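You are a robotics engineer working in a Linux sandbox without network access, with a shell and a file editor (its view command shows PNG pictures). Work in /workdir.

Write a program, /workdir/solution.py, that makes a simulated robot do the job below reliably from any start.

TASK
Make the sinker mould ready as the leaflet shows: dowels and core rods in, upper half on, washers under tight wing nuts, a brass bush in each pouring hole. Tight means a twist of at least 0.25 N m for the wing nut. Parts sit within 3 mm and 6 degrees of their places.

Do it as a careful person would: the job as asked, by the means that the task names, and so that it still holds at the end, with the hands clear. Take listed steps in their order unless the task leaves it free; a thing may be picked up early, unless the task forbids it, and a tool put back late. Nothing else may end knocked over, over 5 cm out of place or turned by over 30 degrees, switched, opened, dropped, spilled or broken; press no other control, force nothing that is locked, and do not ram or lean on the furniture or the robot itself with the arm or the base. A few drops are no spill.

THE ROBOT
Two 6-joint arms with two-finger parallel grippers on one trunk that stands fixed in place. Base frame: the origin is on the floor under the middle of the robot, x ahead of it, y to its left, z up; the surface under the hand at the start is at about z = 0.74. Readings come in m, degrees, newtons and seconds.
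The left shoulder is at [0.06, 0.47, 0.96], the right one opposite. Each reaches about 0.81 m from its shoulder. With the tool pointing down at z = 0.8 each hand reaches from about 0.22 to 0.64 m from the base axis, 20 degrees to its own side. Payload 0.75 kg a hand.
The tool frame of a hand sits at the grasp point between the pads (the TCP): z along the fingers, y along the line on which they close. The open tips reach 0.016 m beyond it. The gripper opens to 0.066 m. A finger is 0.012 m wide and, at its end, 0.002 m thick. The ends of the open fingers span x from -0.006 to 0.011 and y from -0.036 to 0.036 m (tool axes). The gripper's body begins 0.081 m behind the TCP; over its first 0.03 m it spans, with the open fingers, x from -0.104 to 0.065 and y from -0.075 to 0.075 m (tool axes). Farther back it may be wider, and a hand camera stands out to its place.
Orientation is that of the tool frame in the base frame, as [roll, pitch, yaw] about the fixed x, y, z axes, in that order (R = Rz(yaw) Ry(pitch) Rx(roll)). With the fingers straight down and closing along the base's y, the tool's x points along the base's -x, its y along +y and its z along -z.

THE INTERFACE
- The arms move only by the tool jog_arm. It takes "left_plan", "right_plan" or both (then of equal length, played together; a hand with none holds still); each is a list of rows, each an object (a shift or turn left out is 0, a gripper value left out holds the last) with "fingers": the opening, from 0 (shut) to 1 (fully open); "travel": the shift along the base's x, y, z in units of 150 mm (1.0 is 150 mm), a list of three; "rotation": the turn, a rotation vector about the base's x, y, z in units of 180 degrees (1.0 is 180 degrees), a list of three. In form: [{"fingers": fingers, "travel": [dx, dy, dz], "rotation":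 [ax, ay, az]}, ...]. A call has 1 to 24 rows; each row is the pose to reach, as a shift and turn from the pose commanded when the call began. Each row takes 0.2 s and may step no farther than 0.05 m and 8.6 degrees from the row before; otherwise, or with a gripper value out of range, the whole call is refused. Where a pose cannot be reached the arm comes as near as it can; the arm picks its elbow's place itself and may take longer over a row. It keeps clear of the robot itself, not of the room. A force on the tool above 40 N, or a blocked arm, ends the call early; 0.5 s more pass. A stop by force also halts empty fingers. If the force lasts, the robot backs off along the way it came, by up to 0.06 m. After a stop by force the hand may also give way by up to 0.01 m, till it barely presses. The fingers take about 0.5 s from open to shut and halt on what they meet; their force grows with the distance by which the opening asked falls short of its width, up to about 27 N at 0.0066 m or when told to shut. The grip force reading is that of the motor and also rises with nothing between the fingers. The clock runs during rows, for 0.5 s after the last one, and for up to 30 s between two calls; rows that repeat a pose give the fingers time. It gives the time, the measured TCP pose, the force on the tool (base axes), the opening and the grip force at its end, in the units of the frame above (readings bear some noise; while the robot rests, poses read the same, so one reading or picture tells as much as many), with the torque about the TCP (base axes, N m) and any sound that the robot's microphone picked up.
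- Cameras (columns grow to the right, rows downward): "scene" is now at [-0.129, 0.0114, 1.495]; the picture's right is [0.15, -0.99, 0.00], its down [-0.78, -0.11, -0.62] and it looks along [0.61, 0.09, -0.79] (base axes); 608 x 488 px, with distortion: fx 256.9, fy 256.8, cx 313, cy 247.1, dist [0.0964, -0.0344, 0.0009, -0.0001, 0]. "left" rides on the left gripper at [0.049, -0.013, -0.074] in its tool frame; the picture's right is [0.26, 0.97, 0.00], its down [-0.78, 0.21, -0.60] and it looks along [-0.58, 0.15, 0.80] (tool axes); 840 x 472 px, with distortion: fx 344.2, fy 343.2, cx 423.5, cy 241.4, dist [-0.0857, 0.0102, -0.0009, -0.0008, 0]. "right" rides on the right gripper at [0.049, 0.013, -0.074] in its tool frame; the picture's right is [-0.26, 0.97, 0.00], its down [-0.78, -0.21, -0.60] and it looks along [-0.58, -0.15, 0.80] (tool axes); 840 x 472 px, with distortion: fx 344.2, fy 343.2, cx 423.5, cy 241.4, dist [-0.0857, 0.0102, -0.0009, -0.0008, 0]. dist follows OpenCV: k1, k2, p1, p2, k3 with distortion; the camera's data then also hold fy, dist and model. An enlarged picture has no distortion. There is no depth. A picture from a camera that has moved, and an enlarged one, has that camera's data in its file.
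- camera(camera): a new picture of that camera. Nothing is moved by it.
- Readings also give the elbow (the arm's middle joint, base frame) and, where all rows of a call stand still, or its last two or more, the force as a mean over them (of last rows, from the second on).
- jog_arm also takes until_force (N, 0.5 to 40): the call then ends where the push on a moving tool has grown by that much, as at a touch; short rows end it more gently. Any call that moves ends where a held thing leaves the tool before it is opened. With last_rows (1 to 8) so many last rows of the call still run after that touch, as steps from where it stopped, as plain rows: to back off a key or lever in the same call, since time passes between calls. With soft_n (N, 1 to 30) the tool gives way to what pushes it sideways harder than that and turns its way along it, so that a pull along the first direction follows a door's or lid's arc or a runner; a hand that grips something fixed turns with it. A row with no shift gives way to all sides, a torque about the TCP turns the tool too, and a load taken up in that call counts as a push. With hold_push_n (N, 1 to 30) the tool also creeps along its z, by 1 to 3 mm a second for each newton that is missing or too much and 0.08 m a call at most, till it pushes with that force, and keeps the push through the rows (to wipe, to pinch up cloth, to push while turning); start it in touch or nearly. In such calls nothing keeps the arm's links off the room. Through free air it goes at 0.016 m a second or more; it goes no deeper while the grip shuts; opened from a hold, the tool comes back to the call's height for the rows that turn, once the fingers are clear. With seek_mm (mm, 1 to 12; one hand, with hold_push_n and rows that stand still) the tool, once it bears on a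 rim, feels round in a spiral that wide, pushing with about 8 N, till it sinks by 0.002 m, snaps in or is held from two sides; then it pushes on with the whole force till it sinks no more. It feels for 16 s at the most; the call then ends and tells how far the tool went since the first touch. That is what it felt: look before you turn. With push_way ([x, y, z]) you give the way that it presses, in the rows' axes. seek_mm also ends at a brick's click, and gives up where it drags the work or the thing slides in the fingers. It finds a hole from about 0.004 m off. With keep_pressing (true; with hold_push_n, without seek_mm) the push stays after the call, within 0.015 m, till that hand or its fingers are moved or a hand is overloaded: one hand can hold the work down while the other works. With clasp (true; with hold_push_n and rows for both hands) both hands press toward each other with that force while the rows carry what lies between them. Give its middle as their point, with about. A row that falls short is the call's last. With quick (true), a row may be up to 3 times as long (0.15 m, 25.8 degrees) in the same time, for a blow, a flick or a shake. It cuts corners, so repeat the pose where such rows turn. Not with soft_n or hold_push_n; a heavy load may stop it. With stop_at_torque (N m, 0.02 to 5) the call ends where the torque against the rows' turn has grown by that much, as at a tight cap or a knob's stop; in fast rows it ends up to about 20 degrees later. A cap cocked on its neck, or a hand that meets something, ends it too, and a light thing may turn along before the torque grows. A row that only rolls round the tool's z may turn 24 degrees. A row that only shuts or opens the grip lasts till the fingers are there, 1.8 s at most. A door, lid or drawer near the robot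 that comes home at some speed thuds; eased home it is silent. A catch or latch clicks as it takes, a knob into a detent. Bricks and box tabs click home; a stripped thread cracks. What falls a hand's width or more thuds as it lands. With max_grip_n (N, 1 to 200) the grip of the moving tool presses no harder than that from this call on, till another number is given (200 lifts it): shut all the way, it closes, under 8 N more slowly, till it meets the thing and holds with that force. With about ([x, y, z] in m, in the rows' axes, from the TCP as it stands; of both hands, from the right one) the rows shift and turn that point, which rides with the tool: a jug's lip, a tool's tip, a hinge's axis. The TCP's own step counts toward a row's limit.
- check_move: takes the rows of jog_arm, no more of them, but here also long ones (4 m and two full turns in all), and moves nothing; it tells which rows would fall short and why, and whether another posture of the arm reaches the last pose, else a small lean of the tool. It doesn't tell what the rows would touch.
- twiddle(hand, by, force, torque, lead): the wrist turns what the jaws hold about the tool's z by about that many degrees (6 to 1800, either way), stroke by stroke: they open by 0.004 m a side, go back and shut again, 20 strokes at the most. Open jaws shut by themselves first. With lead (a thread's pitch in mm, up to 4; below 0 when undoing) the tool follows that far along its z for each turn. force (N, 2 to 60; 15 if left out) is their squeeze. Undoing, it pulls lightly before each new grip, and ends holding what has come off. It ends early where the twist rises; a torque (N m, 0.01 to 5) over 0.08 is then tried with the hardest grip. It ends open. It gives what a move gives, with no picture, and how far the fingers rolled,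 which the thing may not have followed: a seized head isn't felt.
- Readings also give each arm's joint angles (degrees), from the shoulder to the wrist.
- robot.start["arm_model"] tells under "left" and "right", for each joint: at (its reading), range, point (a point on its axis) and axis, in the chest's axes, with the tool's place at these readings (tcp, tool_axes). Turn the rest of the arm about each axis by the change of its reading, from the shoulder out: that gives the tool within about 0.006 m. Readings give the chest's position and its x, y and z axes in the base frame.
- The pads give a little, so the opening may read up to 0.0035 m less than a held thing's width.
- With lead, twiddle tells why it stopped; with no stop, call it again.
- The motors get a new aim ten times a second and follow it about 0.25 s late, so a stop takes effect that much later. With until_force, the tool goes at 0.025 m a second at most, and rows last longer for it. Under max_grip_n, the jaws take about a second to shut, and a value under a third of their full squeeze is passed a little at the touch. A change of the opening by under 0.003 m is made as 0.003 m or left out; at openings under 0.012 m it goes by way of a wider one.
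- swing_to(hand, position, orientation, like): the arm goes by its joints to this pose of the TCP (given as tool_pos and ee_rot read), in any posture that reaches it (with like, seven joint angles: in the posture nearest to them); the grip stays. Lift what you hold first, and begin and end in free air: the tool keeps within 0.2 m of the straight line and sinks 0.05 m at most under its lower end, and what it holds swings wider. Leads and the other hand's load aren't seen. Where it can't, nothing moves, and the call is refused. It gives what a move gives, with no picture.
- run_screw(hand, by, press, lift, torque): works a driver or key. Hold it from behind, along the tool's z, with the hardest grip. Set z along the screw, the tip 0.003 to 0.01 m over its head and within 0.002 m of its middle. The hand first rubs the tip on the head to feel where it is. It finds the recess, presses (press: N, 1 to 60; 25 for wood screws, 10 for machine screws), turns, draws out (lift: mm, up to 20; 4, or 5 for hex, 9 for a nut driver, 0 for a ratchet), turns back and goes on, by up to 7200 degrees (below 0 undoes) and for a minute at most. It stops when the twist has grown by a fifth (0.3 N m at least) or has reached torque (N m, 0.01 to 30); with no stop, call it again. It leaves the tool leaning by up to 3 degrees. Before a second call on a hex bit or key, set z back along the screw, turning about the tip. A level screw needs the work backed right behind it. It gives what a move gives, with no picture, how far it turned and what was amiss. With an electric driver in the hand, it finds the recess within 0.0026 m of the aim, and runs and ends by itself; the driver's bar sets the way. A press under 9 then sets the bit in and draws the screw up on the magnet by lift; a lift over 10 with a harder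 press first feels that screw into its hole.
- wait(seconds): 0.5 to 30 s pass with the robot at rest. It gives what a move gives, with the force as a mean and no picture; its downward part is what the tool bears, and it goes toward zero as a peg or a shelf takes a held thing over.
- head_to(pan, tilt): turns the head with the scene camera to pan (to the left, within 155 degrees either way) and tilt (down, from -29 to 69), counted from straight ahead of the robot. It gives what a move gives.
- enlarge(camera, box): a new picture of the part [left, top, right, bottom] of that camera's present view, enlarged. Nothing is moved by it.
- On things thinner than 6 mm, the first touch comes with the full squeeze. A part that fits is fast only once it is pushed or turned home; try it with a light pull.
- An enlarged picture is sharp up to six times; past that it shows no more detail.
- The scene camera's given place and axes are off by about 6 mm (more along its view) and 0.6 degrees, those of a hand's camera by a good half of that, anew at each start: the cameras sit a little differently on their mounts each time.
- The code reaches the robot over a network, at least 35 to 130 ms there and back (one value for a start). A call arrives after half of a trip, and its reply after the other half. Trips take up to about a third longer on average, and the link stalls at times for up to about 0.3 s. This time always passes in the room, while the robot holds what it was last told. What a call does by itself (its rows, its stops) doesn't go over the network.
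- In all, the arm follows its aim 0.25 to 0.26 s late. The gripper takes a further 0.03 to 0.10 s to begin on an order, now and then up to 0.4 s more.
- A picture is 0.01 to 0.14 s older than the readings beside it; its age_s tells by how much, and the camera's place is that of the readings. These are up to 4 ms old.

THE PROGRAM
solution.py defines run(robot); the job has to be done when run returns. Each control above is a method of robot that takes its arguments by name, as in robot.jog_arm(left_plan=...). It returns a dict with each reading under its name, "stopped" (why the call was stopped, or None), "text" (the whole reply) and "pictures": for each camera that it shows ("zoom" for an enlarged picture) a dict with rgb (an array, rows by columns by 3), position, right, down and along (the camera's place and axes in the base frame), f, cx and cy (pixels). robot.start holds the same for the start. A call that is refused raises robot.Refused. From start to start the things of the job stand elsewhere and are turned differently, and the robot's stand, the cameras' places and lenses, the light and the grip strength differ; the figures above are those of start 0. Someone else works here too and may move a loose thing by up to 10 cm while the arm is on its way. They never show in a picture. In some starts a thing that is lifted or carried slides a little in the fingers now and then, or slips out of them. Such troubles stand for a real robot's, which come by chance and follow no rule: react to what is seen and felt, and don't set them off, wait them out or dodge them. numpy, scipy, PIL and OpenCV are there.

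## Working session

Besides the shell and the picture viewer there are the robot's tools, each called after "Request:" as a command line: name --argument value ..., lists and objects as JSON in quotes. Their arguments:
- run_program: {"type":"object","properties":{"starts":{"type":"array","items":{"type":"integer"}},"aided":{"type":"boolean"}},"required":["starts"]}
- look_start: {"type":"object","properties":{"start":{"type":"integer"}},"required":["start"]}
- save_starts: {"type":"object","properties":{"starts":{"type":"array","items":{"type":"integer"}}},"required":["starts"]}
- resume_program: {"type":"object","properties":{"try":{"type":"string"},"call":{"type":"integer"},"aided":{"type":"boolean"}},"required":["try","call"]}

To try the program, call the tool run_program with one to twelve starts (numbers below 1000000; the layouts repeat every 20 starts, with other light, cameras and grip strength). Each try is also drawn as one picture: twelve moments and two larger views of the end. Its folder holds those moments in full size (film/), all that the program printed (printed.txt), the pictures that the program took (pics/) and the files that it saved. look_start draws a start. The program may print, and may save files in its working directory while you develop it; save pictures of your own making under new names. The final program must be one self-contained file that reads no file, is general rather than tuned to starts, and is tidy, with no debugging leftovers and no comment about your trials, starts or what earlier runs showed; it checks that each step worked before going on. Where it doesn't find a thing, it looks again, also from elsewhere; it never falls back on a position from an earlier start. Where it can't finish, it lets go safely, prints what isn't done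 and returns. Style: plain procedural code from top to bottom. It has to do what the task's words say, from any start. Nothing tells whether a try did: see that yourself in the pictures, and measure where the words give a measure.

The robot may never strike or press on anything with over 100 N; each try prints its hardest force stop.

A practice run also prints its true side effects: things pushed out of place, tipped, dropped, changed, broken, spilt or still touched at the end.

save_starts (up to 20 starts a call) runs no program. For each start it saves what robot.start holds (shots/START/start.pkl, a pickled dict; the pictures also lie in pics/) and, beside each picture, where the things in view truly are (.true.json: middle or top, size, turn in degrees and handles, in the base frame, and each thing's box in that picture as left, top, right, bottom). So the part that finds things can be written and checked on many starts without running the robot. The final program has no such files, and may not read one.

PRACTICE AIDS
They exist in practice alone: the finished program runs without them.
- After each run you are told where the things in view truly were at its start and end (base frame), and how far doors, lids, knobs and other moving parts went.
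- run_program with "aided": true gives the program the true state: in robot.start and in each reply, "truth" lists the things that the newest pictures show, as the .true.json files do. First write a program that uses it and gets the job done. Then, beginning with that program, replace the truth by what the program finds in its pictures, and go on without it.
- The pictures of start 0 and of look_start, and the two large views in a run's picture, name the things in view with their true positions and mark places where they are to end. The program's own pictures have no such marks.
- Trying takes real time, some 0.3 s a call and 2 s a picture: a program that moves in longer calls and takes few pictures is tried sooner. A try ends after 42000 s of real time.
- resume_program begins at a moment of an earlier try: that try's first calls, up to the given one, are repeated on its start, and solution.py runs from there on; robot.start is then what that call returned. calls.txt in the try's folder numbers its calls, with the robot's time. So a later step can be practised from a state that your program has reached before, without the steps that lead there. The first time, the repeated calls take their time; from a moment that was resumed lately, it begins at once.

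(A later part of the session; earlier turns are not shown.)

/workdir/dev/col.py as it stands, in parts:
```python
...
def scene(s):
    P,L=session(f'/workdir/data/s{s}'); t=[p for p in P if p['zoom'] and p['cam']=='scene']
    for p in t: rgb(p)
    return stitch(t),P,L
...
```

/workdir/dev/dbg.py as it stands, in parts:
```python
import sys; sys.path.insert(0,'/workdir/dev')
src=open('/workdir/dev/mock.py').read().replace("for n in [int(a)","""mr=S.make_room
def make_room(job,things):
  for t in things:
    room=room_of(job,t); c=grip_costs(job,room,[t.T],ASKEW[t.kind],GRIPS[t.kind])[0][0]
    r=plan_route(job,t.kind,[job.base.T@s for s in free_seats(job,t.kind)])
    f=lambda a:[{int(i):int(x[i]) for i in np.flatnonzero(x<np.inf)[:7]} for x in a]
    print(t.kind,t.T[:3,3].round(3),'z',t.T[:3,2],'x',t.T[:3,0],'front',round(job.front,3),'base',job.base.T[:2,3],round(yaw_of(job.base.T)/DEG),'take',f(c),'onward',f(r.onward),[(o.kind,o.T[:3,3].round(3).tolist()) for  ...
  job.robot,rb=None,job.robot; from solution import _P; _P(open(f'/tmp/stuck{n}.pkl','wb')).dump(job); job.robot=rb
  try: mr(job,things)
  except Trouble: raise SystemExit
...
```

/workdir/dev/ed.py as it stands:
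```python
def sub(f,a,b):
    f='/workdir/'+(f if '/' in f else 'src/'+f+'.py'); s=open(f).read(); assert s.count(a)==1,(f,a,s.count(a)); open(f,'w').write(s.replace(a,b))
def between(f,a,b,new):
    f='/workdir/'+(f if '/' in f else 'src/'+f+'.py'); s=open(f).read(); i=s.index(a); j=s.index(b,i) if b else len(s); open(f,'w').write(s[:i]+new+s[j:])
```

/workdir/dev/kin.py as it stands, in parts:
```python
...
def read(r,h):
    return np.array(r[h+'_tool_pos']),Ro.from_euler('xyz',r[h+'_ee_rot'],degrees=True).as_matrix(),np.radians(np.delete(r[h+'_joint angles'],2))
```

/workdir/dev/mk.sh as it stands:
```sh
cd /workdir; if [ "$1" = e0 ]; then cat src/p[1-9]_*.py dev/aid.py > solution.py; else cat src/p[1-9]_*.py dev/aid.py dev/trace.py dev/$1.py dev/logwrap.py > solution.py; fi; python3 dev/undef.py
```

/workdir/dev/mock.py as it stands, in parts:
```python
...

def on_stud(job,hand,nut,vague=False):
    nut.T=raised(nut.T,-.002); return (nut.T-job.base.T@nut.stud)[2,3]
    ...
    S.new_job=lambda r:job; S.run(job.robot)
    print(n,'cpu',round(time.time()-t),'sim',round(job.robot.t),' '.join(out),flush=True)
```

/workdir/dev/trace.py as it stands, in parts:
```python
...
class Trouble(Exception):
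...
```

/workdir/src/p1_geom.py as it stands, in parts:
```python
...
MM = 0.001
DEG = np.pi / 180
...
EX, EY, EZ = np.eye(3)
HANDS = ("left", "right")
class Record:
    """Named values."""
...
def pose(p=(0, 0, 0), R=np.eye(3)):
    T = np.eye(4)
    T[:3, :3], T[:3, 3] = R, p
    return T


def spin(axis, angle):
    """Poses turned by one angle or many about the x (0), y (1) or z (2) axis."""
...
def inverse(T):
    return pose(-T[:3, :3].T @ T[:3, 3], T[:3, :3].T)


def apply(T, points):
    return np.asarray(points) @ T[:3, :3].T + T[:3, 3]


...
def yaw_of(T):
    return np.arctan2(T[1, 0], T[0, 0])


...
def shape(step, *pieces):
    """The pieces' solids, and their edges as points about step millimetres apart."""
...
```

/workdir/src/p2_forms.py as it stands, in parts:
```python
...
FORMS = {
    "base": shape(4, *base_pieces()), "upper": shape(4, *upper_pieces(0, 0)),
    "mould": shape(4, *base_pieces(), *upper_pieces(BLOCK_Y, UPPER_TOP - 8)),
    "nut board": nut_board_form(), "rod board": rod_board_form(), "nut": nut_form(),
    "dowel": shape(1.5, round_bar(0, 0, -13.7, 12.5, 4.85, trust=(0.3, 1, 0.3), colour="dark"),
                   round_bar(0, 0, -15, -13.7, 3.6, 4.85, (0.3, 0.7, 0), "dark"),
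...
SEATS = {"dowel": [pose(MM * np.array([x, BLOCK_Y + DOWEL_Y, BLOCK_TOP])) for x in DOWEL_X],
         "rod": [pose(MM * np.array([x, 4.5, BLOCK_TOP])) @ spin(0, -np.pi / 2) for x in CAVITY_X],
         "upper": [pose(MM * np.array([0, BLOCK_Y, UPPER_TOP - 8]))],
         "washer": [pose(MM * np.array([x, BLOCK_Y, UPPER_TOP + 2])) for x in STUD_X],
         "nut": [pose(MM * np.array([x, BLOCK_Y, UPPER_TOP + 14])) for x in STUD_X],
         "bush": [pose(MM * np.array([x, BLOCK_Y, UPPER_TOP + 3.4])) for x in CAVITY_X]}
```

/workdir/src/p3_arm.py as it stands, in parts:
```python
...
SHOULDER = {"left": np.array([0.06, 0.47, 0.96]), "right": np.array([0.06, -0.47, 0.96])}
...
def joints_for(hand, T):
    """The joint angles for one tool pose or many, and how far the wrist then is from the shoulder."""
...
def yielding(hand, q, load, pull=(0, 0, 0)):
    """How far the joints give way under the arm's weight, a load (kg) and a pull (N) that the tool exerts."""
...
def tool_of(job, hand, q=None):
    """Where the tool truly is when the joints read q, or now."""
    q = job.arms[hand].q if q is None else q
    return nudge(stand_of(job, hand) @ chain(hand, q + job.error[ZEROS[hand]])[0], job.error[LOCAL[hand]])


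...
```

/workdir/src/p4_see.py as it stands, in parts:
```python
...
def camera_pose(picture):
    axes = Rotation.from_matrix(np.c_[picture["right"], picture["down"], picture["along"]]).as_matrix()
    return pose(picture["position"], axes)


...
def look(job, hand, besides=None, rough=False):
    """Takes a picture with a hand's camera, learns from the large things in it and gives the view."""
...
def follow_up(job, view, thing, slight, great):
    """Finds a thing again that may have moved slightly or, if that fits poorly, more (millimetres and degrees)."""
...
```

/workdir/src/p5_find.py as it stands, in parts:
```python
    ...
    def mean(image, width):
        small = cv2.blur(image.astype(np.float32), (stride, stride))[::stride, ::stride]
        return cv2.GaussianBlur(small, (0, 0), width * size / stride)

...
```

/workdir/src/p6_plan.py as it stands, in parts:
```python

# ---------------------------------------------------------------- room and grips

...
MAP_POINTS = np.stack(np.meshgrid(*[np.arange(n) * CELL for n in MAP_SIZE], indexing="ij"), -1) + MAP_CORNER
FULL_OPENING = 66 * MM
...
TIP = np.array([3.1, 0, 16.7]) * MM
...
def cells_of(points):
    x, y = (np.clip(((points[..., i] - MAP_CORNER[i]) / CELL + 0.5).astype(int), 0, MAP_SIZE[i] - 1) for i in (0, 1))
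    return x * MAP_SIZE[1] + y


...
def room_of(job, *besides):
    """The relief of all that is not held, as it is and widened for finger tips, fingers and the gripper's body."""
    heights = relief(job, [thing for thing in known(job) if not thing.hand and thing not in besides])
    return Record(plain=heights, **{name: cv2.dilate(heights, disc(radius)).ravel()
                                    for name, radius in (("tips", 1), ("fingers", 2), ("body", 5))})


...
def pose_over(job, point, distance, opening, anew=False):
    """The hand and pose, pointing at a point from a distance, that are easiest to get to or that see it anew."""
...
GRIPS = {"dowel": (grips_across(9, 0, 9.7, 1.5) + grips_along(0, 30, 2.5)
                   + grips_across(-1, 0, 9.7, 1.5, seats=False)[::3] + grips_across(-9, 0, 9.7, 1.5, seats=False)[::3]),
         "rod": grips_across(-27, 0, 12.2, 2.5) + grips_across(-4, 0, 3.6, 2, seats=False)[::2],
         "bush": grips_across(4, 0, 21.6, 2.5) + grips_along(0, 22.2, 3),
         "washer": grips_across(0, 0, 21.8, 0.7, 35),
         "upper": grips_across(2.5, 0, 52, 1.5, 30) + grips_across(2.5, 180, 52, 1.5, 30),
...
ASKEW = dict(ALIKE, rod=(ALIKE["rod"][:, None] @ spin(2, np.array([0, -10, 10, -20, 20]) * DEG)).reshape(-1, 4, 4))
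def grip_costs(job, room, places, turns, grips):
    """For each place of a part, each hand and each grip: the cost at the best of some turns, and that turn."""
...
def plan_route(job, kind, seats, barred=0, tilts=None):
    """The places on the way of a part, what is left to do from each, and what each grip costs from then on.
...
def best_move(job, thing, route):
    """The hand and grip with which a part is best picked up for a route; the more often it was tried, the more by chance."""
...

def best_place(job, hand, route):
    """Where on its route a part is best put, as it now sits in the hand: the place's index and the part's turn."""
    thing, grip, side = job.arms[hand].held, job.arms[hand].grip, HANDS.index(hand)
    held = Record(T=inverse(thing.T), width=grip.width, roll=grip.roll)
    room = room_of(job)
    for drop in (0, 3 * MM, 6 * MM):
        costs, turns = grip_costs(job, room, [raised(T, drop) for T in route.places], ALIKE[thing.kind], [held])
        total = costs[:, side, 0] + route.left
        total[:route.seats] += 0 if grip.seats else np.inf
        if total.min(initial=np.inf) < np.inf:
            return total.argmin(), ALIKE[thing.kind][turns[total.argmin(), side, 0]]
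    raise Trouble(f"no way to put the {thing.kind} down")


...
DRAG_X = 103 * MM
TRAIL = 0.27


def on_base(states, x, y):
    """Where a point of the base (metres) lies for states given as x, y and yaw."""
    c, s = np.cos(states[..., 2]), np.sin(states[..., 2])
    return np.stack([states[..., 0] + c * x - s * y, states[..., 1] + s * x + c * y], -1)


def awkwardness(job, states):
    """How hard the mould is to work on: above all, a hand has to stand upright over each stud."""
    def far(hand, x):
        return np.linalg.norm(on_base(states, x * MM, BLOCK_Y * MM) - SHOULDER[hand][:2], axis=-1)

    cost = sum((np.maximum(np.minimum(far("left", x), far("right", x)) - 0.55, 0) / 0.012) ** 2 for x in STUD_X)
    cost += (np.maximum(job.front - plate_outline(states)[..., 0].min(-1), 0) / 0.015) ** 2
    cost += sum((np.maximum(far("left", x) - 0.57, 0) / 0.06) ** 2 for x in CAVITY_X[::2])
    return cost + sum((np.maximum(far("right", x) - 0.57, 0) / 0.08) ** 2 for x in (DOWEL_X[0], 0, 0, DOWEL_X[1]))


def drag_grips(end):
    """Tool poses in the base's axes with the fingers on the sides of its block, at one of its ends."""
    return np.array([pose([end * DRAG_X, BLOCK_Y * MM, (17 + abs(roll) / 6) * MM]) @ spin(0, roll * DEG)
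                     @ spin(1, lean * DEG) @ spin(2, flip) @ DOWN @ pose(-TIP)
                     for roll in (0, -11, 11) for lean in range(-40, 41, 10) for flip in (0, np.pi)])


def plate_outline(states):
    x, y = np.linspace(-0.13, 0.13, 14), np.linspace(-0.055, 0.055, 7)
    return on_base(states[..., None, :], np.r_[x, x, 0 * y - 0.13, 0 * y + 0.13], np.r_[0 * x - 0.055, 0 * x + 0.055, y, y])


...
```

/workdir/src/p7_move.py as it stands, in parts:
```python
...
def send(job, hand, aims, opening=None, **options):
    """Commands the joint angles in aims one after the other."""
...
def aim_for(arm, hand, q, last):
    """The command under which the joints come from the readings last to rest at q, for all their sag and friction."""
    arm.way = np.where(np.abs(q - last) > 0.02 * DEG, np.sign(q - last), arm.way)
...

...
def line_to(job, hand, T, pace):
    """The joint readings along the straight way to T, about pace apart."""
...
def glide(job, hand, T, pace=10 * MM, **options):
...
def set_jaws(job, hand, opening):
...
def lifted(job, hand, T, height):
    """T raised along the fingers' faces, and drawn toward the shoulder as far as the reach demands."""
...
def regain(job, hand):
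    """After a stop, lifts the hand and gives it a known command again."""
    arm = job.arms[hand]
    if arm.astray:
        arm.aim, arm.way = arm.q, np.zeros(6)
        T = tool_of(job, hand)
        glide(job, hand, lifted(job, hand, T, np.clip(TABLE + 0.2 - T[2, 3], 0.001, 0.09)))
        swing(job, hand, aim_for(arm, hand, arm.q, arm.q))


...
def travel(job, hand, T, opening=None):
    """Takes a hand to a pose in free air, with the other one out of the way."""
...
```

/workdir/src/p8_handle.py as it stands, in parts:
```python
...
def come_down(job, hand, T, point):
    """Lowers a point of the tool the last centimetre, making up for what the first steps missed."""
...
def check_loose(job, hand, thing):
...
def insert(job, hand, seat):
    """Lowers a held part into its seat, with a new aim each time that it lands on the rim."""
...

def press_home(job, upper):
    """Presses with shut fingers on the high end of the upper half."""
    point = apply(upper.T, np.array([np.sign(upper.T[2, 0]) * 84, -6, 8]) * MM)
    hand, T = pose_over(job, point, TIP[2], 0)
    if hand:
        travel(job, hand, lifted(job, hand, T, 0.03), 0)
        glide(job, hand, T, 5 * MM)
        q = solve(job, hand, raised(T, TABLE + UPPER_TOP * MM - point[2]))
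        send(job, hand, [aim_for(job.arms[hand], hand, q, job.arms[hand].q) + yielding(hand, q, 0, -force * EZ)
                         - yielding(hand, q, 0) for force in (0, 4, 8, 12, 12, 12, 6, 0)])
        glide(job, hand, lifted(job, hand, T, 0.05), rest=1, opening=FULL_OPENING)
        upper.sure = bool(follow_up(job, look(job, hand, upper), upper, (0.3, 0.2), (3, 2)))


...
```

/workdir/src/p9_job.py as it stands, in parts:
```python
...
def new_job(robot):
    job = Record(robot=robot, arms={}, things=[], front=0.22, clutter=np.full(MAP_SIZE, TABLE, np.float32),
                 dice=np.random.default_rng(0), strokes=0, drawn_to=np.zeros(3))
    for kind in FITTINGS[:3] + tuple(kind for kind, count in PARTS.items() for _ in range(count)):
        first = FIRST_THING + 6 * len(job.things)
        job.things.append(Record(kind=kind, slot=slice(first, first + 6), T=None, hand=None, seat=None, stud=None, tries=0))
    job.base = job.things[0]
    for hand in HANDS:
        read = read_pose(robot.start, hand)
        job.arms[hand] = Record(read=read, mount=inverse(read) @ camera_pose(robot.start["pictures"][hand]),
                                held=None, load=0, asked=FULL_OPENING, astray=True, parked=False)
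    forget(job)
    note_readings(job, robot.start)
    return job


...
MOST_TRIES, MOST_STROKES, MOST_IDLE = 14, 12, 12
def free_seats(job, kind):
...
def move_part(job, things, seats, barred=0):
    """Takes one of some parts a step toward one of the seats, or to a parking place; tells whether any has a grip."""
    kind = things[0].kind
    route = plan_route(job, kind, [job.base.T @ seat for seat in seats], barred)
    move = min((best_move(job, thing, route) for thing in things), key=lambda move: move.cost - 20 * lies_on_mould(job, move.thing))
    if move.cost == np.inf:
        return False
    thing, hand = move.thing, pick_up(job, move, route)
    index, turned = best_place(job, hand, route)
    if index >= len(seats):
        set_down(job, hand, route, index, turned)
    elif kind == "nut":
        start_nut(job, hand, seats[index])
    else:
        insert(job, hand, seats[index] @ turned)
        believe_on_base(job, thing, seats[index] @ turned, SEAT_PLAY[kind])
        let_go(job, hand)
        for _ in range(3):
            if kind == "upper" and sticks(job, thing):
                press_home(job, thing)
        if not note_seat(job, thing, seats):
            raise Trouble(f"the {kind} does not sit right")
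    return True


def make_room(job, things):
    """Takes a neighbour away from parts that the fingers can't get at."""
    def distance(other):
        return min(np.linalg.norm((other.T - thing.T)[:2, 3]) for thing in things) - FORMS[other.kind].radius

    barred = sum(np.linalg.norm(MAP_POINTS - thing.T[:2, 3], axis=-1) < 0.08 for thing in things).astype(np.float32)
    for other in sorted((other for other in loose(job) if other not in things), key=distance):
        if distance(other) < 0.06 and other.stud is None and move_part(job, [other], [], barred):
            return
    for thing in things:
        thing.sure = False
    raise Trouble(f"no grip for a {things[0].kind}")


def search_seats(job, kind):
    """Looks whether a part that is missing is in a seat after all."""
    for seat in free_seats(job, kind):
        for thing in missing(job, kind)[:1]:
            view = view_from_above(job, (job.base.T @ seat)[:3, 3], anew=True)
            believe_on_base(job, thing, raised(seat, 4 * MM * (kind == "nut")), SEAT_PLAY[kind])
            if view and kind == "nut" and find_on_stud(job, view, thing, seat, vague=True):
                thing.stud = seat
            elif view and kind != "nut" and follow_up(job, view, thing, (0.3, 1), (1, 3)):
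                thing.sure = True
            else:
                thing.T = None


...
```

View /workdir/m.png

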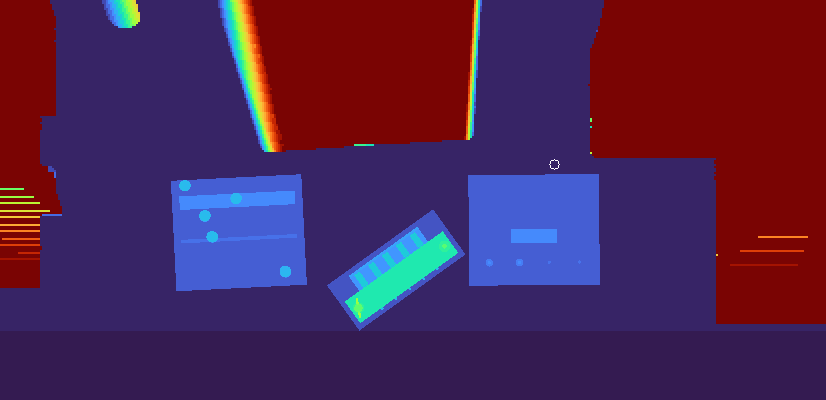

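```bash
cd /workdir; python3 - <<'E'
import cv2,glob,numpy as np
f=sorted(glob.glob('runs/033_start109/v7[0-9].jpg')+glob.glob('runs/033_start109/v1[0-9].jpg'),key=lambda f:-cv2.imread(f).size)[0]; im=cv2.imread(f); print(f,im.shape)
g=sorted(glob.glob('shots/9/pics/*scene.png')+glob.glob('shots/9/*scene.png')); print(g)
a=cv2.resize(im,None,fx=900/im.shape[1],fy=900/im.shape[1],interpolation=cv2.INTER_AREA)
cv2.imwrite('m.png',a)
E
```

```text
runs/033_start109/v18.jpg (795, 2759, 3)
['shots/9/pics/000_scene.png']
```

View /workdir/m.png

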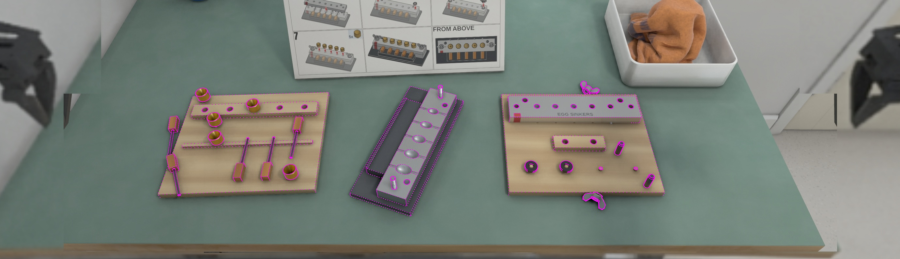

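```bash
cd /workdir; cat > /tmp/ed1.py <<'E'
import sys; sys.path.insert(0,'/workdir/dev')
from ed import *
between('p6_plan','def awkwardness','def drag_grips','''def shortfall(hand, states, seat, axis=None):
    """How far an upright hand falls short of a seat; if it may lean along one axis of the base only, counted along that."""
    to = on_base(states, *seat[:2, 3]) - SHOULDER[hand][:2]
    if axis is None:
        return np.maximum(np.linalg.norm(to, axis=-1) - EASY_REACH, 0)
    to = np.abs(on_base(states * [0, 0, -1], to[..., 0], to[..., 1]))
    room = EASY_REACH ** 2 - to[..., 1 - axis] ** 2
    return np.maximum(to[..., axis] - np.sign(room) * np.sqrt(np.abs(room)), 0)


def awkwardness(job, states):
    """How hard the mould is to work on: above all, a hand has to stand upright over each stud."""
    cost = sum((np.minimum(*(shortfall(hand, states, seat) for hand in HANDS)) / 0.01) ** 2 for seat in SEATS["nut"])
    cost += (np.maximum(job.front - plate_outline(states)[..., 0].min(-1), 0) / 0.015) ** 2
    for kind, axis, most in (("dowel", None, 4), ("rod", 1, 4), ("upper", 0, 12), ("bush", None, 4)):
        hand = HANDS[int(sum(thing.T[1, 3] for thing in loose(job, kind)) < 0)]
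        cost += sum(np.minimum((shortfall(hand, states, seat, axis) / 0.1) ** 2, 1) * most for seat in SEATS[kind]) / 2
    return cost


''')
sub('p6_plan','TRAIL = 0.27\n','TRAIL = 0.27\nEASY_REACH = 0.555\n')
sub('p6_plan','''def best_place(''','''def best_slide(job, thing):
    """The shift along the ground that takes a part to where it has the best grip."""
    room, points = room_of(job, thing), apply(thing.T, FORMS[thing.kind].point)
    shifts = np.array([spin(2, angle)[:3, 0] * length for angle in np.arange(16) * np.pi / 8 for length in (0.02, 0.035, 0.05)])
    way = points + np.linspace(0.2, 1, 5)[:, None, None, None] * shifts[:, None]
    blocked = (room.plain.ravel()[cells_of(way)] > way[..., 2] + 2 * MM).mean((0, 2))
    costs = grip_costs(job, room, [pose(shift) @ thing.T for shift in shifts], ASKEW[thing.kind], GRIPS[thing.kind])[0]
    costs = np.minimum(costs.min((1, 2)), 20) + 300 * blocked + 40 * np.linalg.norm(shifts, axis=1)
    costs += 100 * (way[-1, ..., 0].min(-1) < job.front + 0.02) + job.dice.uniform(0, thing.tries, len(costs))
    return shifts[costs.argmin()]


def best_place(''')
between('p8_handle','def press_home','# -------','''def bear_on(job, thing, point, force, shift=0 * EZ):
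    """Presses with shut fingers on a point of a thing, leads it along a shift if one is given, and looks at it again."""
    hand, T = pose_over(job, apply(thing.T, point), TIP[2], 0)
    if hand is None:
        raise Trouble(f"no finger gets at the {thing.kind}")
    arm = job.arms[hand]
    travel(job, hand, lifted(job, hand, T, 0.03), 0)
    check_loose(job, hand, thing)
    T = pose(apply(thing.T, point), T[:3, :3]) @ pose(-TIP)
    glide(job, hand, lifted(job, hand, T, 0.016), rest=1)
    come_down(job, hand, T, TIP)
    push = yielding(hand, arm.q, 0, -force * EZ) - yielding(hand, arm.q, 0)
    path = [arm.q] * 3 + line_to(job, hand, pose(shift - 3 * MM * EZ) @ T, 4 * MM)
    aims = [aim_for(arm, hand, q, last) + min(1, i / 3) * push for i, (q, last) in enumerate(zip(path[1:], path), 1)]
    send(job, hand, aims + aims[-1:] * 2)
    thing.T, thing.surveyed = pose(shift) @ thing.T, False
    glide(job, hand, lifted(job, hand, tool_of(job, hand), 0.045), rest=1)
    set_jaws(job, hand, FULL_OPENING)
    thing.sure = bool(follow_up(job, look(job, hand, thing), thing, (0.3, 0.5), (3, 3))) and not shift.any()


def slide_aside(job, thing):
    """Slides a part under a finger tip to where there is more room."""
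    solid = FORMS[thing.kind].solids[0]
    up = thing.T[2, :3]
    thing.tries += 1
    bear_on(job, thing, solid["middle"] + up * ((solid["corners"] - solid["middle"]) @ up).max(), 2, best_slide(job, thing))


''')
sub('p9_job','''                press_home(job, thing)
''','''                bear_on(job, thing, np.array([np.sign(thing.T[2, 0]) * 84, -6, 8]) * MM, 12)
''')
between('p9_job','def make_room','def search_seats','''def make_room(job, things):
    """Helps with parts that can't be taken to a free seat: frees another seat, or takes a neighbour or a part aside."""
    def distance(other):
        return min(np.linalg.norm((other.T - thing.T)[:2, 3]) for thing in things) - FORMS[other.kind].radius

    kind = things[0].kind
    seats = free_seats(job, kind)
    for other in known(job, kind) if kind in ("dowel", "rod", "bush") else ():
        seat = other.seat
        if seat is not None and other.tries < MOST_TRIES:
            other.seat = None
            route = plan_route(job, kind, [job.base.T @ seat])
            if any(best_move(job, thing, route).cost < np.inf for thing in things) and move_part(job, [other], seats):
                return
            other.seat = seat
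    barred = sum(np.linalg.norm(MAP_POINTS - thing.T[:2, 3], axis=-1) < 0.08 for thing in things).astype(np.float32)
    for other in sorted((other for other in loose(job) if other not in things), key=distance):
        if distance(other) < 0.015 and other.stud is None and move_part(job, [other], [], barred):
            return
    slide_aside(job, min(things, key=lambda thing: thing.tries))


''')
sub('p7_move','        arm.aim, arm.way = arm.q, np.zeros(6)\n','        arm.way = np.zeros(6)\n')
sub('p9_job','''        job.arms[hand] = Record(read=read, mount=inverse(read) @ camera_pose(robot.start["pictures"][hand]),
                                held=None, load=0, asked=FULL_OPENING, astray=True, parked=False)''','''        job.arms[hand] = Record(read=read, mount=inverse(read) @ camera_pose(robot.start["pictures"][hand]),
                                aim=joints_for(hand, read)[0], held=None, load=0, asked=FULL_OPENING, astray=True, parked=False)''')
s=open('/workdir/dev/mock.py').read()
s=s.replace("def on_stud(job","sa=S.slide_aside\ndef slide_aside(job,t):\n    out.append('S'+t.kind[0]); job.robot.width=0; sa(job,t)\nS.slide_aside=slide_aside\ndef on_stud(job")
s=s.replace("print(n,'cpu',","print(n,(job.base.T[:2,3]*1e3).round(),round(yaw_of(job.base.T)/DEG),'cpu',")
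open('/workdir/dev/mock.py','w').write(s)
E
python3 /tmp/ed1.py; bash dev/mk.sh e0; cat > dev/mocks.sh <<'E'
cd /workdir/dev; (python3 mock.py 0 3 1 22 24 25 26 27 28 9 2>&1 | cut -c1-330 > /tmp/m1 & python3 mock.py 10 11 32 33 34 15 36 37 18 39 2>&1 | cut -c1-330 > /tmp/m2; wait); cat /tmp/m1 /tmp/m2 | grep -v "mould is ready" | sed -E 's/ cpu [0-9]+ sim [0-9]+//; s/([a-z][lr])[0-9]+\([0-9]+\/([0-9]+)\)/\1\2/g'
E
bash dev/mocks.sh
```

```text
0 [338.   8.] 68 D dr0 dr2 rl1 rl1 rl1 rl1 rl2 ur0 wr1 wr5 nr31 nr0 nr32 nl1 bl0 bl0 bl1 bl4 bl10 bl4
3 [382.  44.] -90 D D dr4 dr13 dr5 rl0 rl0 rl0 rl1 rl6 rl1 ur2 wr1 wr7 wl1 nr31 nl0 nr33 nr2 bl0 bl0 bl0 bl4 bl10 bl5
1 [436.  37.] 67 D D D D D D D D dr0 dr5 rl1 rl1 rl1 rl12 rl1 rl13 rl2 ur2 wr1 wr7 wl1 nr32 nl1 Sn nr33 nr2 bl0 bl0 bl4 bl10 bl4 bl11 bl4
22 [344.  86.] 90 D D D dr0 dr4 rl1 rl1 rl1 rl1 rl5 rl0 ur7 ur1 wr1 wr8 wl2 nr31 nl1 Sn nr32 nl1 bl0 bl0 bl0 bl9 bl4 bl14 bl5
24 [381.  12.] 92 rl0 D D D D dr0 dr13 dr5 rl0 rl1 rl1 rl2 rl11 rl3 ur1 wr1 wr5 nr32 nl0 nr38 nr0 bl0 bl0 bl0 bl5 bl5
25 [387.  54.] 89 D D dr0 dr3 rl0 rl1 rl1 rl1 rl3 ur2 wr1 wr9 nr31 nl0 nr32 nr1 bl0 bl0 bl0 bl0 bl8
26 [412.  29.] 47 D D dr0 dr4 dl0 rl1 rl1 rl1 rl1 rl2 ur2 wr1 wr7 wl1 nr1 nr32 nl1 bl0 bl0 bl0 bl7 bl10 bl5
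27 [416.  22.] 43 D D D dr0 dr11 dl5 rl1 rl1 rl1 rl2 rl7 rl1 ur3 wr1 wr7 wl1 nr32 nr1 nr36 nl1 bl0 bl0 bl0 bl0 bl0
28 [351. -12.] -118 D dr0 dr2 rl0 rl0 rl1 rl1 rl3 ur0 wr1 wr4 nr31 nr0 nr37 nl1 bl0 bl0 bl1 bl1 bl2
9 [321.  52.] 104 D D D D dr0 dr1 rl0 rl1 rl1 rl1 rl1 ur1 wr1 wr5 nr36 nr0 Sn nr32 nl0 bl0 bl0 bl0 bl0 bl0
10 [347.  -5.] 89 D D D D dr0 dr1 rl1 rl1 rl1 rl1 rl4 ur0 wr1 wr4 nr31 nr0 nr32 nl0 bl0 bl0 bl1 bl5 bl5
11 [343.  -7.] -90 rl0 D D dr0 dr2 rl0 rl0 rl0 rl2 Sr rl3 ur0 wr1 wr4 nr31 nr0 Sn nr32 nl0 bl0 bl0 bl5 bl13 bl5 bl14 bl5
32 [413.  -4.] 48 D D D dr0 dr3 rl1 rl1 rl1 rl2 rl4 ur1 wr1 wr7 wl1 nr32 nr0 nr33 nl2 bl0 bl0 bl0 bl1 bl7
33 [343.   7.] -90 D D D D dr0 dr2 rl0 rl0 rl0 rl1 rl2 ur0 wr1 wr5 nr31 nr0 nr32 nl0 bl0 bl0 bl0 bl7 bl14 bl5
34 [395. -20.] 63 D D dr0 dr1 rl1 rl1 rl1 rl2 rl4 ur0 wr1 wr5 nr32 nr0 nr35 nl1 bl0 bl0 bl1 bl1 bl4
15 [305.  33.] 93 D D dr0 dr1 rl1 rl1 rl1 rl1 rl2 ur0 wr1 wr5 nr31 nr0 nr32 nl1 bl0 bl0 bl0 bl0 bl10 br5
36 [383.  17.] -90 D D D dr0 dr8 rl0 rl0 rl0 rl1 rl4 ur1 wr1 wr7 nr31 nl0 nr32 nr1 bl0 bl0 bl0 bl1 bl2
37 [292.  18.] 89 D D D D dr0 dr1 rl0 rl1 rl1 rl1 rl7 ur0 wr1 wr3 nr32 nr0 Sn nr33 nl0 bl0 bl0 bl0 bl0 bl10 br5
18 [356. -16.] -126 D D dr10 dr5 dr10 dr5 rl0 rl0 rl3 rl6 rl0 rl7 ur10 ur0 wr1 wr4 nr31 nr0 nr33 nl2 bl0 bl0 bl1 bl1 bl1
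39 [323.  -3.] 79 D D D D dr0 dr1 rl1 rl1 rl1 rl1 rl2 ur0 wr1 wr4 nr32 nr0 nr32 nl1 bl0 bl0 bl1 bl7 bl10 bl5
```

```bash
cd /workdir; bash dev/mk.sh e6; cat dev/e6.py
```

```text
MOST_IDLE=4
```

Request:
run_program --starts '[101,102,103,104,105,106,108,110,111,113,114,115]' --aided true

```text
start 101: the program ran to its end; ended at 1912 s after 1405 calls; force stops 1, the hardest at 40 N; side effects: none; picture: runs/034_start101/film.png
truly, at the start (base frame, m): sinker mould base middle [0.5, 0.012, 0.77], turned -12.0 degrees; core rod middle [0.503, 0.426, 0.758], turned -115.0 degrees; brass sprue bush middle [0.575, 0.472, 0.751], turned 2.0 degrees; core rod middle [0.676, 0.424, 0.751], turned -55.0 degrees; brass sprue bush middle [0.478, 0.357, 0.763], turned 145.0 degrees; core rod middle [0.494, 0.315, 0.758], turned -90.0 degrees; brass sprue bush middle [0.605, 0.315, 0.765], turned -90.0 degrees; core rod middle [0.494, 0.269, 0.758], turned -90.0 degrees; brass sprue bush middle [0.408, 0.445, 0.751], turned -88.0 degrees; core rod middle [0.423, 0.209, 0.746], turned -5.0 degrees; brass sprue bush middle [0.585, 0.163, 0.751], turned -179.0 degrees; upper mould half middle [0.561, -0.241, 0.76], turned -80.0 degrees; steel dowel middle [0.678, -0.318, 0.755], turned 129.0 degrees; thick washer middle [0.418, -0.174, 0.761], turned -80.0 degrees; steel dowel middle [0.461, -0.227, 0.767], turned -68.0 degrees; thick washer middle [0.428, -0.233, 0.761], turned -80.0 degrees
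truly, at the end (base frame, m): sinker mould base middle [0.445, 0.025, 0.77], turned 62.0 degrees; core rod middle [0.441, 0.027, 0.772], turned 62.0 degrees; brass sprue bush middle [0.397, -0.026, 0.791], turned -111.0 degrees; core rod middle [0.426, -0.003, 0.772], turned 62.0 degrees; brass sprue bush middle [0.445, 0.064, 0.791], turned 114.0 degrees; core rod middle [0.473, 0.087, 0.772], turned 62.0 degrees; brass sprue bush middle [0.414, 0.004, 0.791], turned -125.0 degrees; core rod middle [0.458, 0.057, 0.772], turned 62.0 degrees; brass sprue bush middle [0.461, 0.094, 0.791], turned -6.0 degrees; core rod middle [0.41, -0.033, 0.772], turned 62.0 degrees; brass sprue bush middle [0.429, 0.034, 0.791], turned -167.0 degrees; upper mould half middle [0.429, 0.034, 0.78], turned 62.0 degrees; steel dowel middle [0.457, 0.119, 0.772], turned -163.0 degrees; thick washer middle [0.478, 0.127, 0.79], turned -49.0 degrees; steel dowel middle [0.374, -0.038, 0.772], turned -2.0 degrees; thick washer middle [0.379, -0.06, 0.79], turned -62.0 degrees

start 102: the simulator could not run this start; take another

start 103: the simulator could not run this start; take another

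start 104: the simulator could not run this start; take another

start 105: the simulator could not run this start; take another

start 106: the program ran to its end; ended at 1571 s after 1098 calls; force stops 0; side effects: none; picture: runs/034_start106/film.png
truly, at the start (base frame, m): sinker mould base middle [0.483, 0.085, 0.77], turned 17.0 degrees; core rod middle [0.513, 0.533, 0.75], turned -16.0 degrees; brass sprue bush middle [0.531, 0.451, 0.763], turned 167.0 degrees; core rod middle [0.444, 0.411, 0.758], turned -90.0 degrees; brass sprue bush middle [0.515, 0.271, 0.763], turned 27.0 degrees; core rod middle [0.444, 0.365, 0.758], turned -90.0 degrees; brass sprue bush middle [0.555, 0.365, 0.765], turned -90.0 degrees; core rod middle [0.444, 0.319, 0.758], turned -90.0 degrees; brass sprue bush middle [0.616, 0.483, 0.751], turned -79.0 degrees; core rod middle [0.388, 0.259, 0.764], turned -53.0 degrees; brass sprue bush middle [0.352, 0.454, 0.751], turned 83.0 degrees; upper mould half middle [0.555, -0.225, 0.76], turned -90.0 degrees; steel dowel middle [0.366, -0.281, 0.755], turned -79.0 degrees; thick washer middle [0.425, -0.135, 0.761], turned -90.0 degrees; steel dowel middle [0.422, -0.329, 0.767], turned -3.0 degrees; thick washer middle [0.425, -0.195, 0.761], turned -90.0 degrees
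truly, at the end (base frame, m): sinker mould base middle [0.416, 0.033, 0.77], turned 47.0 degrees; core rod middle [0.391, 0.01, 0.772], turned 48.0 degrees; brass sprue bush middle [0.425, 0.07, 0.791], turned 127.0 degrees; core rod middle [0.368, -0.015, 0.772], turned 47.0 degrees; brass sprue bush middle [0.402, 0.045, 0.791], turned -107.0 degrees; core rod middle [0.414, 0.035, 0.772], turned 48.0 degrees; brass sprue bush middle [0.379, 0.02, 0.791], turned -136.0 degrees; core rod middle [0.437, 0.06, 0.772], turned 47.0 degrees; brass sprue bush middle [0.448, 0.095, 0.791], turned -6.0 degrees; core rod middle [0.46, 0.085, 0.772], turned 48.0 degrees; brass sprue bush middle [0.356, -0.005, 0.791], turned 126.0 degrees; upper mould half middle [0.402, 0.045, 0.78], turned 47.0 degrees; thick washer middle [0.331, -0.033, 0.79], turned -52.0 degrees; steel dowel middle [0.332, -0.011, 0.772], turned 75.0 degrees; thick washer middle [0.474, 0.123, 0.79], turned -63.0 degrees; wing nut middle [0.331, -0.033, 0.803], turned -174.0 degrees

start 108: the simulator could not run this start; take another

start 110: the program ran to its end; ended at 1894 s after 1501 calls; force stops 1, the hardest at 40 N; side effects: none; picture: runs/034_start110/film.png
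truly, at the start (base frame, m): sinker mould base middle [0.442, -0.041, 0.77], turned 161.0 degrees; core rod middle [0.477, 0.314, 0.758], turned -72.0 degrees; brass sprue bush middle [0.563, 0.426, 0.751], turned 180.0 degrees; core rod middle [0.597, 0.357, 0.758], turned 176.0 degrees; brass sprue bush middle [0.474, 0.426, 0.751], turned -180.0 degrees; core rod middle [0.444, 0.265, 0.758], turned -90.0 degrees; brass sprue bush middle [0.555, 0.265, 0.765], turned -90.0 degrees; core rod middle [0.444, 0.219, 0.758], turned -90.0 degrees; brass sprue bush middle [0.555, 0.219, 0.765], turned -90.0 degrees; core rod middle [0.415, 0.146, 0.758], turned -155.0 degrees; brass sprue bush middle [0.555, 0.173, 0.765], turned -90.0 degrees; upper mould half middle [0.56, -0.313, 0.76], turned -91.0 degrees; steel dowel middle [0.508, -0.339, 0.767], turned -138.0 degrees; thick washer middle [0.433, -0.22, 0.761], turned -91.0 degrees; steel dowel middle [0.393, -0.378, 0.767], turned -150.0 degrees; thick washer middle [0.431, -0.28, 0.761], turned -91.0 degrees
truly, at the end (base frame, m): sinker mould base middle [0.34, -0.006, 0.77], turned 86.0 degrees; core rod middle [0.336, -0.006, 0.772], turned 85.0 degrees; brass sprue bush middle [0.328, 0.063, 0.791], turned -105.0 degrees; core rod middle [0.341, 0.062, 0.772], turned 86.0 degrees; brass sprue bush middle [0.326, 0.029, 0.791], turned -38.0 degrees; core rod middle [0.339, 0.028, 0.772], turned 85.0 degrees; brass sprue bush middle [0.324, -0.004, 0.791], turned -106.0 degrees; core rod middle [0.332, -0.073, 0.772], turned 87.0 degrees; brass sprue bush middle [0.321, -0.039, 0.791], turned -133.0 degrees; core rod middle [0.335, -0.04, 0.772], turned 86.0 degrees; brass sprue bush middle [0.319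, -0.072, 0.791], turned -159.0 degrees; upper mould half middle [0.323, -0.004, 0.78], turned 86.0 degrees; steel dowel middle [0.314, 0.085, 0.772], turned 176.0 degrees; thick washer middle [0.329, 0.101, 0.79], turned -158.0 degrees; steel dowel middle [0.301, -0.093, 0.772], turned -34.0 degrees; thick washer middle [0.315, -0.11, 0.79], turned -57.0 degrees

start 111: the program ran to its end; ended at 2087 s after 1599 calls; force stops 0; side effects: none; picture: runs/034_start111/film.png
truly, at the start (base frame, m): sinker mould base middle [0.527, -0.035, 0.77], turned -88.0 degrees; core rod middle [0.408, 0.397, 0.758], turned -46.0 degrees; brass sprue bush middle [0.591, 0.378, 0.763], turned 5.0 degrees; core rod middle [0.445, 0.327, 0.758], turned -93.0 degrees; brass sprue bush middle [0.522, 0.438, 0.751], turned -14.0 degrees; core rod middle [0.444, 0.265, 0.758], turned -90.0 degrees; brass sprue bush middle [0.555, 0.265, 0.765], turned -90.0 degrees; core rod middle [0.444, 0.219, 0.758], turned -90.0 degrees; brass sprue bush middle [0.517, 0.209, 0.763], turned 95.0 degrees; core rod middle [0.353, 0.125, 0.751], turned 122.0 degrees; brass sprue bush middle [0.562, 0.126, 0.754], turned 158.0 degrees; upper mould half middle [0.555, -0.325, 0.76], turned -90.0 degrees; steel dowel middle [0.437, -0.358, 0.767], turned -168.0 degrees; thick washer middle [0.425, -0.235, 0.761], turned -90.0 degrees; steel dowel middle [0.497, -0.272, 0.767], turned -49.0 degrees; thick washer middle [0.425, -0.295, 0.761], turned -90.0 degrees
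truly, at the end (base frame, m): sinker mould base middle [0.342, -0.01, 0.77], turned -90.0 degrees; core rod middle [0.346, -0.045, 0.772], turned -89.0 degrees; brass sprue bush middle [0.36, 0.057, 0.791], turned -102.0 degrees; core rod middle [0.346, -0.078, 0.772], turned -90.0 degrees; brass sprue bush middle [0.358, 0.023, 0.799], turned -81.0 degrees; core rod middle [0.347, 0.057, 0.772], turned -91.0 degrees; brass sprue bush middle [0.36, -0.01, 0.791], turned -141.0 degrees; core rod middle [0.347, 0.023, 0.772], turned -90.0 degrees; brass sprue bush middle [0.36, -0.079, 0.791], turned 161.0 degrees; core rod middle [0.347, -0.011, 0.772], turned -91.0 degrees; brass sprue bush middle [0.36, -0.045, 0.791], turned -155.0 degrees; upper mould half middle [0.36, -0.01, 0.78], turned -90.0 degrees; steel dowel middle [0.374, -0.099, 0.772], turned -137.0 degrees; thick washer middle [0.36, -0.116, 0.79], turned -18.0 degrees; steel dowel middle [0.375, 0.078, 0.772], turned -142.0 degrees; thick washer middle [0.36, 0.095, 0.79], turned 176.0 degrees

start 113: the program ran to its end; ended at 1977 s after 1489 calls; force stops 0; side effects: none; picture: runs/034_start113/film.png
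truly, at the start (base frame, m): sinker mould base middle [0.488, -0.031, 0.77], turned -35.0 degrees; core rod middle [0.45, 0.36, 0.758], turned -88.0 degrees; brass sprue bush middle [0.482, 0.444, 0.751], turned -21.0 degrees; core rod middle [0.452, 0.314, 0.758], turned -88.0 degrees; brass sprue bush middle [0.634, 0.393, 0.751], turned 91.0 degrees; core rod middle [0.453, 0.268, 0.758], turned -88.0 degrees; brass sprue bush middle [0.564, 0.272, 0.765], turned -88.0 degrees; core rod middle [0.455, 0.222, 0.758], turned -88.0 degrees; brass sprue bush middle [0.565, 0.226, 0.765], turned -88.0 degrees; core rod middle [0.418, 0.177, 0.758], turned -65.0 degrees; brass sprue bush middle [0.523, 0.192, 0.763], turned 168.0 degrees; upper mould half middle [0.555, -0.325, 0.76], turned -90.0 degrees; steel dowel middle [0.474, -0.421, 0.767], turned -73.0 degrees; thick washer middle [0.425, -0.235, 0.761], turned -90.0 degrees; steel dowel middle [0.355, -0.39, 0.755], turned -4.0 degrees; thick washer middle [0.425, -0.295, 0.761], turned -90.0 degrees
truly, at the end (base frame, m): sinker mould base middle [0.354, -0.013, 0.77], turned -89.0 degrees; core rod middle [0.359, 0.022, 0.772], turned -88.0 degrees; brass sprue bush middle [0.373, -0.045, 0.791], turned 37.0 degrees; core rod middle [0.361, -0.08, 0.772], turned -89.0 degrees; brass sprue bush middle [0.375, -0.08, 0.791], turned -62.0 degrees; core rod middle [0.358, 0.056, 0.772], turned -88.0 degrees; brass sprue bush middle [0.371, 0.057, 0.791], turned -118.0 degrees; core rod middle [0.36, -0.046, 0.772], turned -88.0 degrees; brass sprue bush middle [0.373, -0.011, 0.791], turned -143.0 degrees; core rod middle [0.36, -0.012, 0.772], turned -88.0 degrees; brass sprue bush middle [0.372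, 0.023, 0.791], turned 127.0 degrees; upper mould half middle [0.373, -0.011, 0.78], turned -89.0 degrees; thick washer middle [0.369, 0.094, 0.79], turned -149.0 degrees; steel dowel middle [0.385, 0.077, 0.772], turned -115.0 degrees; thick washer middle [0.374, -0.118, 0.79], turned -69.0 degrees; wing nut middle [0.369, 0.094, 0.803], turned 43.0 degrees

start 114: the program ran to its end; ended at 1913 s after 1057 calls; force stops 0; side effects: mould nut on the floor; picture: runs/034_start114/film.png
truly, at the start (base frame, m): sinker mould base middle [0.463, -0.018, 0.77], turned 86.0 degrees; core rod middle [0.413, 0.368, 0.758], turned -139.0 degrees; brass sprue bush middle [0.517, 0.323, 0.763], turned 58.0 degrees; core rod middle [0.523, 0.43, 0.751], turned -7.0 degrees; brass sprue bush middle [0.368, 0.128, 0.751], turned 143.0 degrees; core rod middle [0.444, 0.265, 0.758], turned -90.0 degrees; brass sprue bush middle [0.555, 0.265, 0.765], turned -90.0 degrees; core rod middle [0.444, 0.219, 0.758], turned -90.0 degrees; brass sprue bush middle [0.555, 0.219, 0.765], turned -90.0 degrees; core rod middle [0.444, 0.173, 0.758], turned -90.0 degrees; brass sprue bush middle [0.593, 0.42, 0.751], turned 0.0 degrees; upper mould half middle [0.555, -0.325, 0.76], turned -90.0 degrees; steel dowel middle [0.496, -0.314, 0.767], turned -9.0 degrees; thick washer middle [0.425, -0.235, 0.761], turned -90.0 degrees; steel dowel middle [0.474, -0.417, 0.767], turned 94.0 degrees; thick washer middle [0.425, -0.295, 0.761], turned -90.0 degrees
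truly, at the end (base frame, m): sinker mould base middle [0.38, -0.013, 0.77], turned 62.0 degrees; core rod middle [0.361, -0.041, 0.772], turned 62.0 degrees; brass sprue bush middle [0.517, 0.323, 0.763], turned 58.0 degrees; core rod middle [0.345, -0.071, 0.772], turned 62.0 degrees; brass sprue bush middle [0.368, 0.128, 0.751], turned 143.0 degrees; core rod middle [0.409, 0.049, 0.772], turned 62.0 degrees; brass sprue bush middle [0.555, 0.265, 0.765], turned -90.0 degrees; core rod middle [0.393, 0.019, 0.772], turned 62.0 degrees; brass sprue bush middle [0.555, 0.219, 0.765], turned -90.0 degrees; core rod middle [0.377, -0.011, 0.772], turned 62.0 degrees; brass sprue bush middle [0.593, 0.42, 0.751], turned 0.0 degrees; upper mould half middle [0.364, -0.004, 0.78], turned 62.0 degrees; thick washer middle [0.315, -0.098, 0.79], turned -43.0 degrees; thick washer middle [0.414, 0.089, 0.79], turned 102.0 degrees; wing nut middle [0.315, -0.098, 0.803], turned 7.0 degrees; mould nut board middle [0.494, -0.325, 0.751], turned -90.0 degrees

start 115: the program ran to its end; ended at 1366 s after 952 calls; force stops 0; side effects: none; picture: runs/034_start115/film.png
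truly, at the start (base frame, m): sinker mould base middle [0.398, 0.07, 0.77], turned 95.0 degrees; core rod middle [0.365, 0.441, 0.758], turned -163.0 degrees; brass sprue bush middle [0.462, 0.439, 0.763], turned 139.0 degrees; core rod middle [0.477, 0.533, 0.751], turned -5.0 degrees; brass sprue bush middle [0.573, 0.482, 0.751], turned 88.0 degrees; core rod middle [0.389, 0.37, 0.758], turned -91.0 degrees; brass sprue bush middle [0.499, 0.369, 0.765], turned -91.0 degrees; core rod middle [0.388, 0.324, 0.758], turned -91.0 degrees; brass sprue bush middle [0.412, 0.416, 0.763], turned -3.0 degrees; core rod middle [0.388, 0.278, 0.758], turned -91.0 degrees; brass sprue bush middle [0.411, 0.453, 0.763], turned -179.0 degrees; upper mould half middle [0.501, -0.225, 0.76], turned -87.0 degrees; steel dowel middle [0.348, -0.311, 0.767], turned -63.0 degrees; thick washer middle [0.367, -0.142, 0.761], turned -87.0 degrees; steel dowel middle [0.444, -0.19, 0.767], turned 66.0 degrees; thick washer middle [0.37, -0.202, 0.761], turned -87.0 degrees
truly, at the end (base frame, m): sinker mould base middle [0.315, 0.014, 0.77], turned 78.0 degrees; core rod middle [0.298, -0.051, 0.772], turned 78.0 degrees; brass sprue bush middle [0.305, 0.052, 0.791], turned 88.0 degrees; core rod middle [0.324, 0.082, 0.772], turned 79.0 degrees; brass sprue bush middle [0.284, -0.048, 0.791], turned -22.0 degrees; core rod middle [0.305, -0.018, 0.772], turned 78.0 degrees; brass sprue bush middle [0.291, -0.014, 0.791], turned -103.0 degrees; core rod middle [0.312, 0.015, 0.772], turned 78.0 degrees; brass sprue bush middle [0.298, 0.018, 0.791], turned -34.0 degrees; core rod middle [0.319, 0.048, 0.772], turned 78.0 degrees; brass sprue bush middle [0.311, 0.086,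 0.791], turned 108.0 degrees; upper mould half middle [0.298, 0.019, 0.78], turned 78.0 degrees; steel dowel middle [0.301, 0.108, 0.772], turned 159.0 degrees; thick washer middle [0.275, -0.086, 0.79], turned -67.0 degrees; steel dowel middle [0.264, -0.066, 0.772], turned 132.0 degrees; thick washer middle [0.319, 0.122, 0.79], turned 123.0 degrees
```

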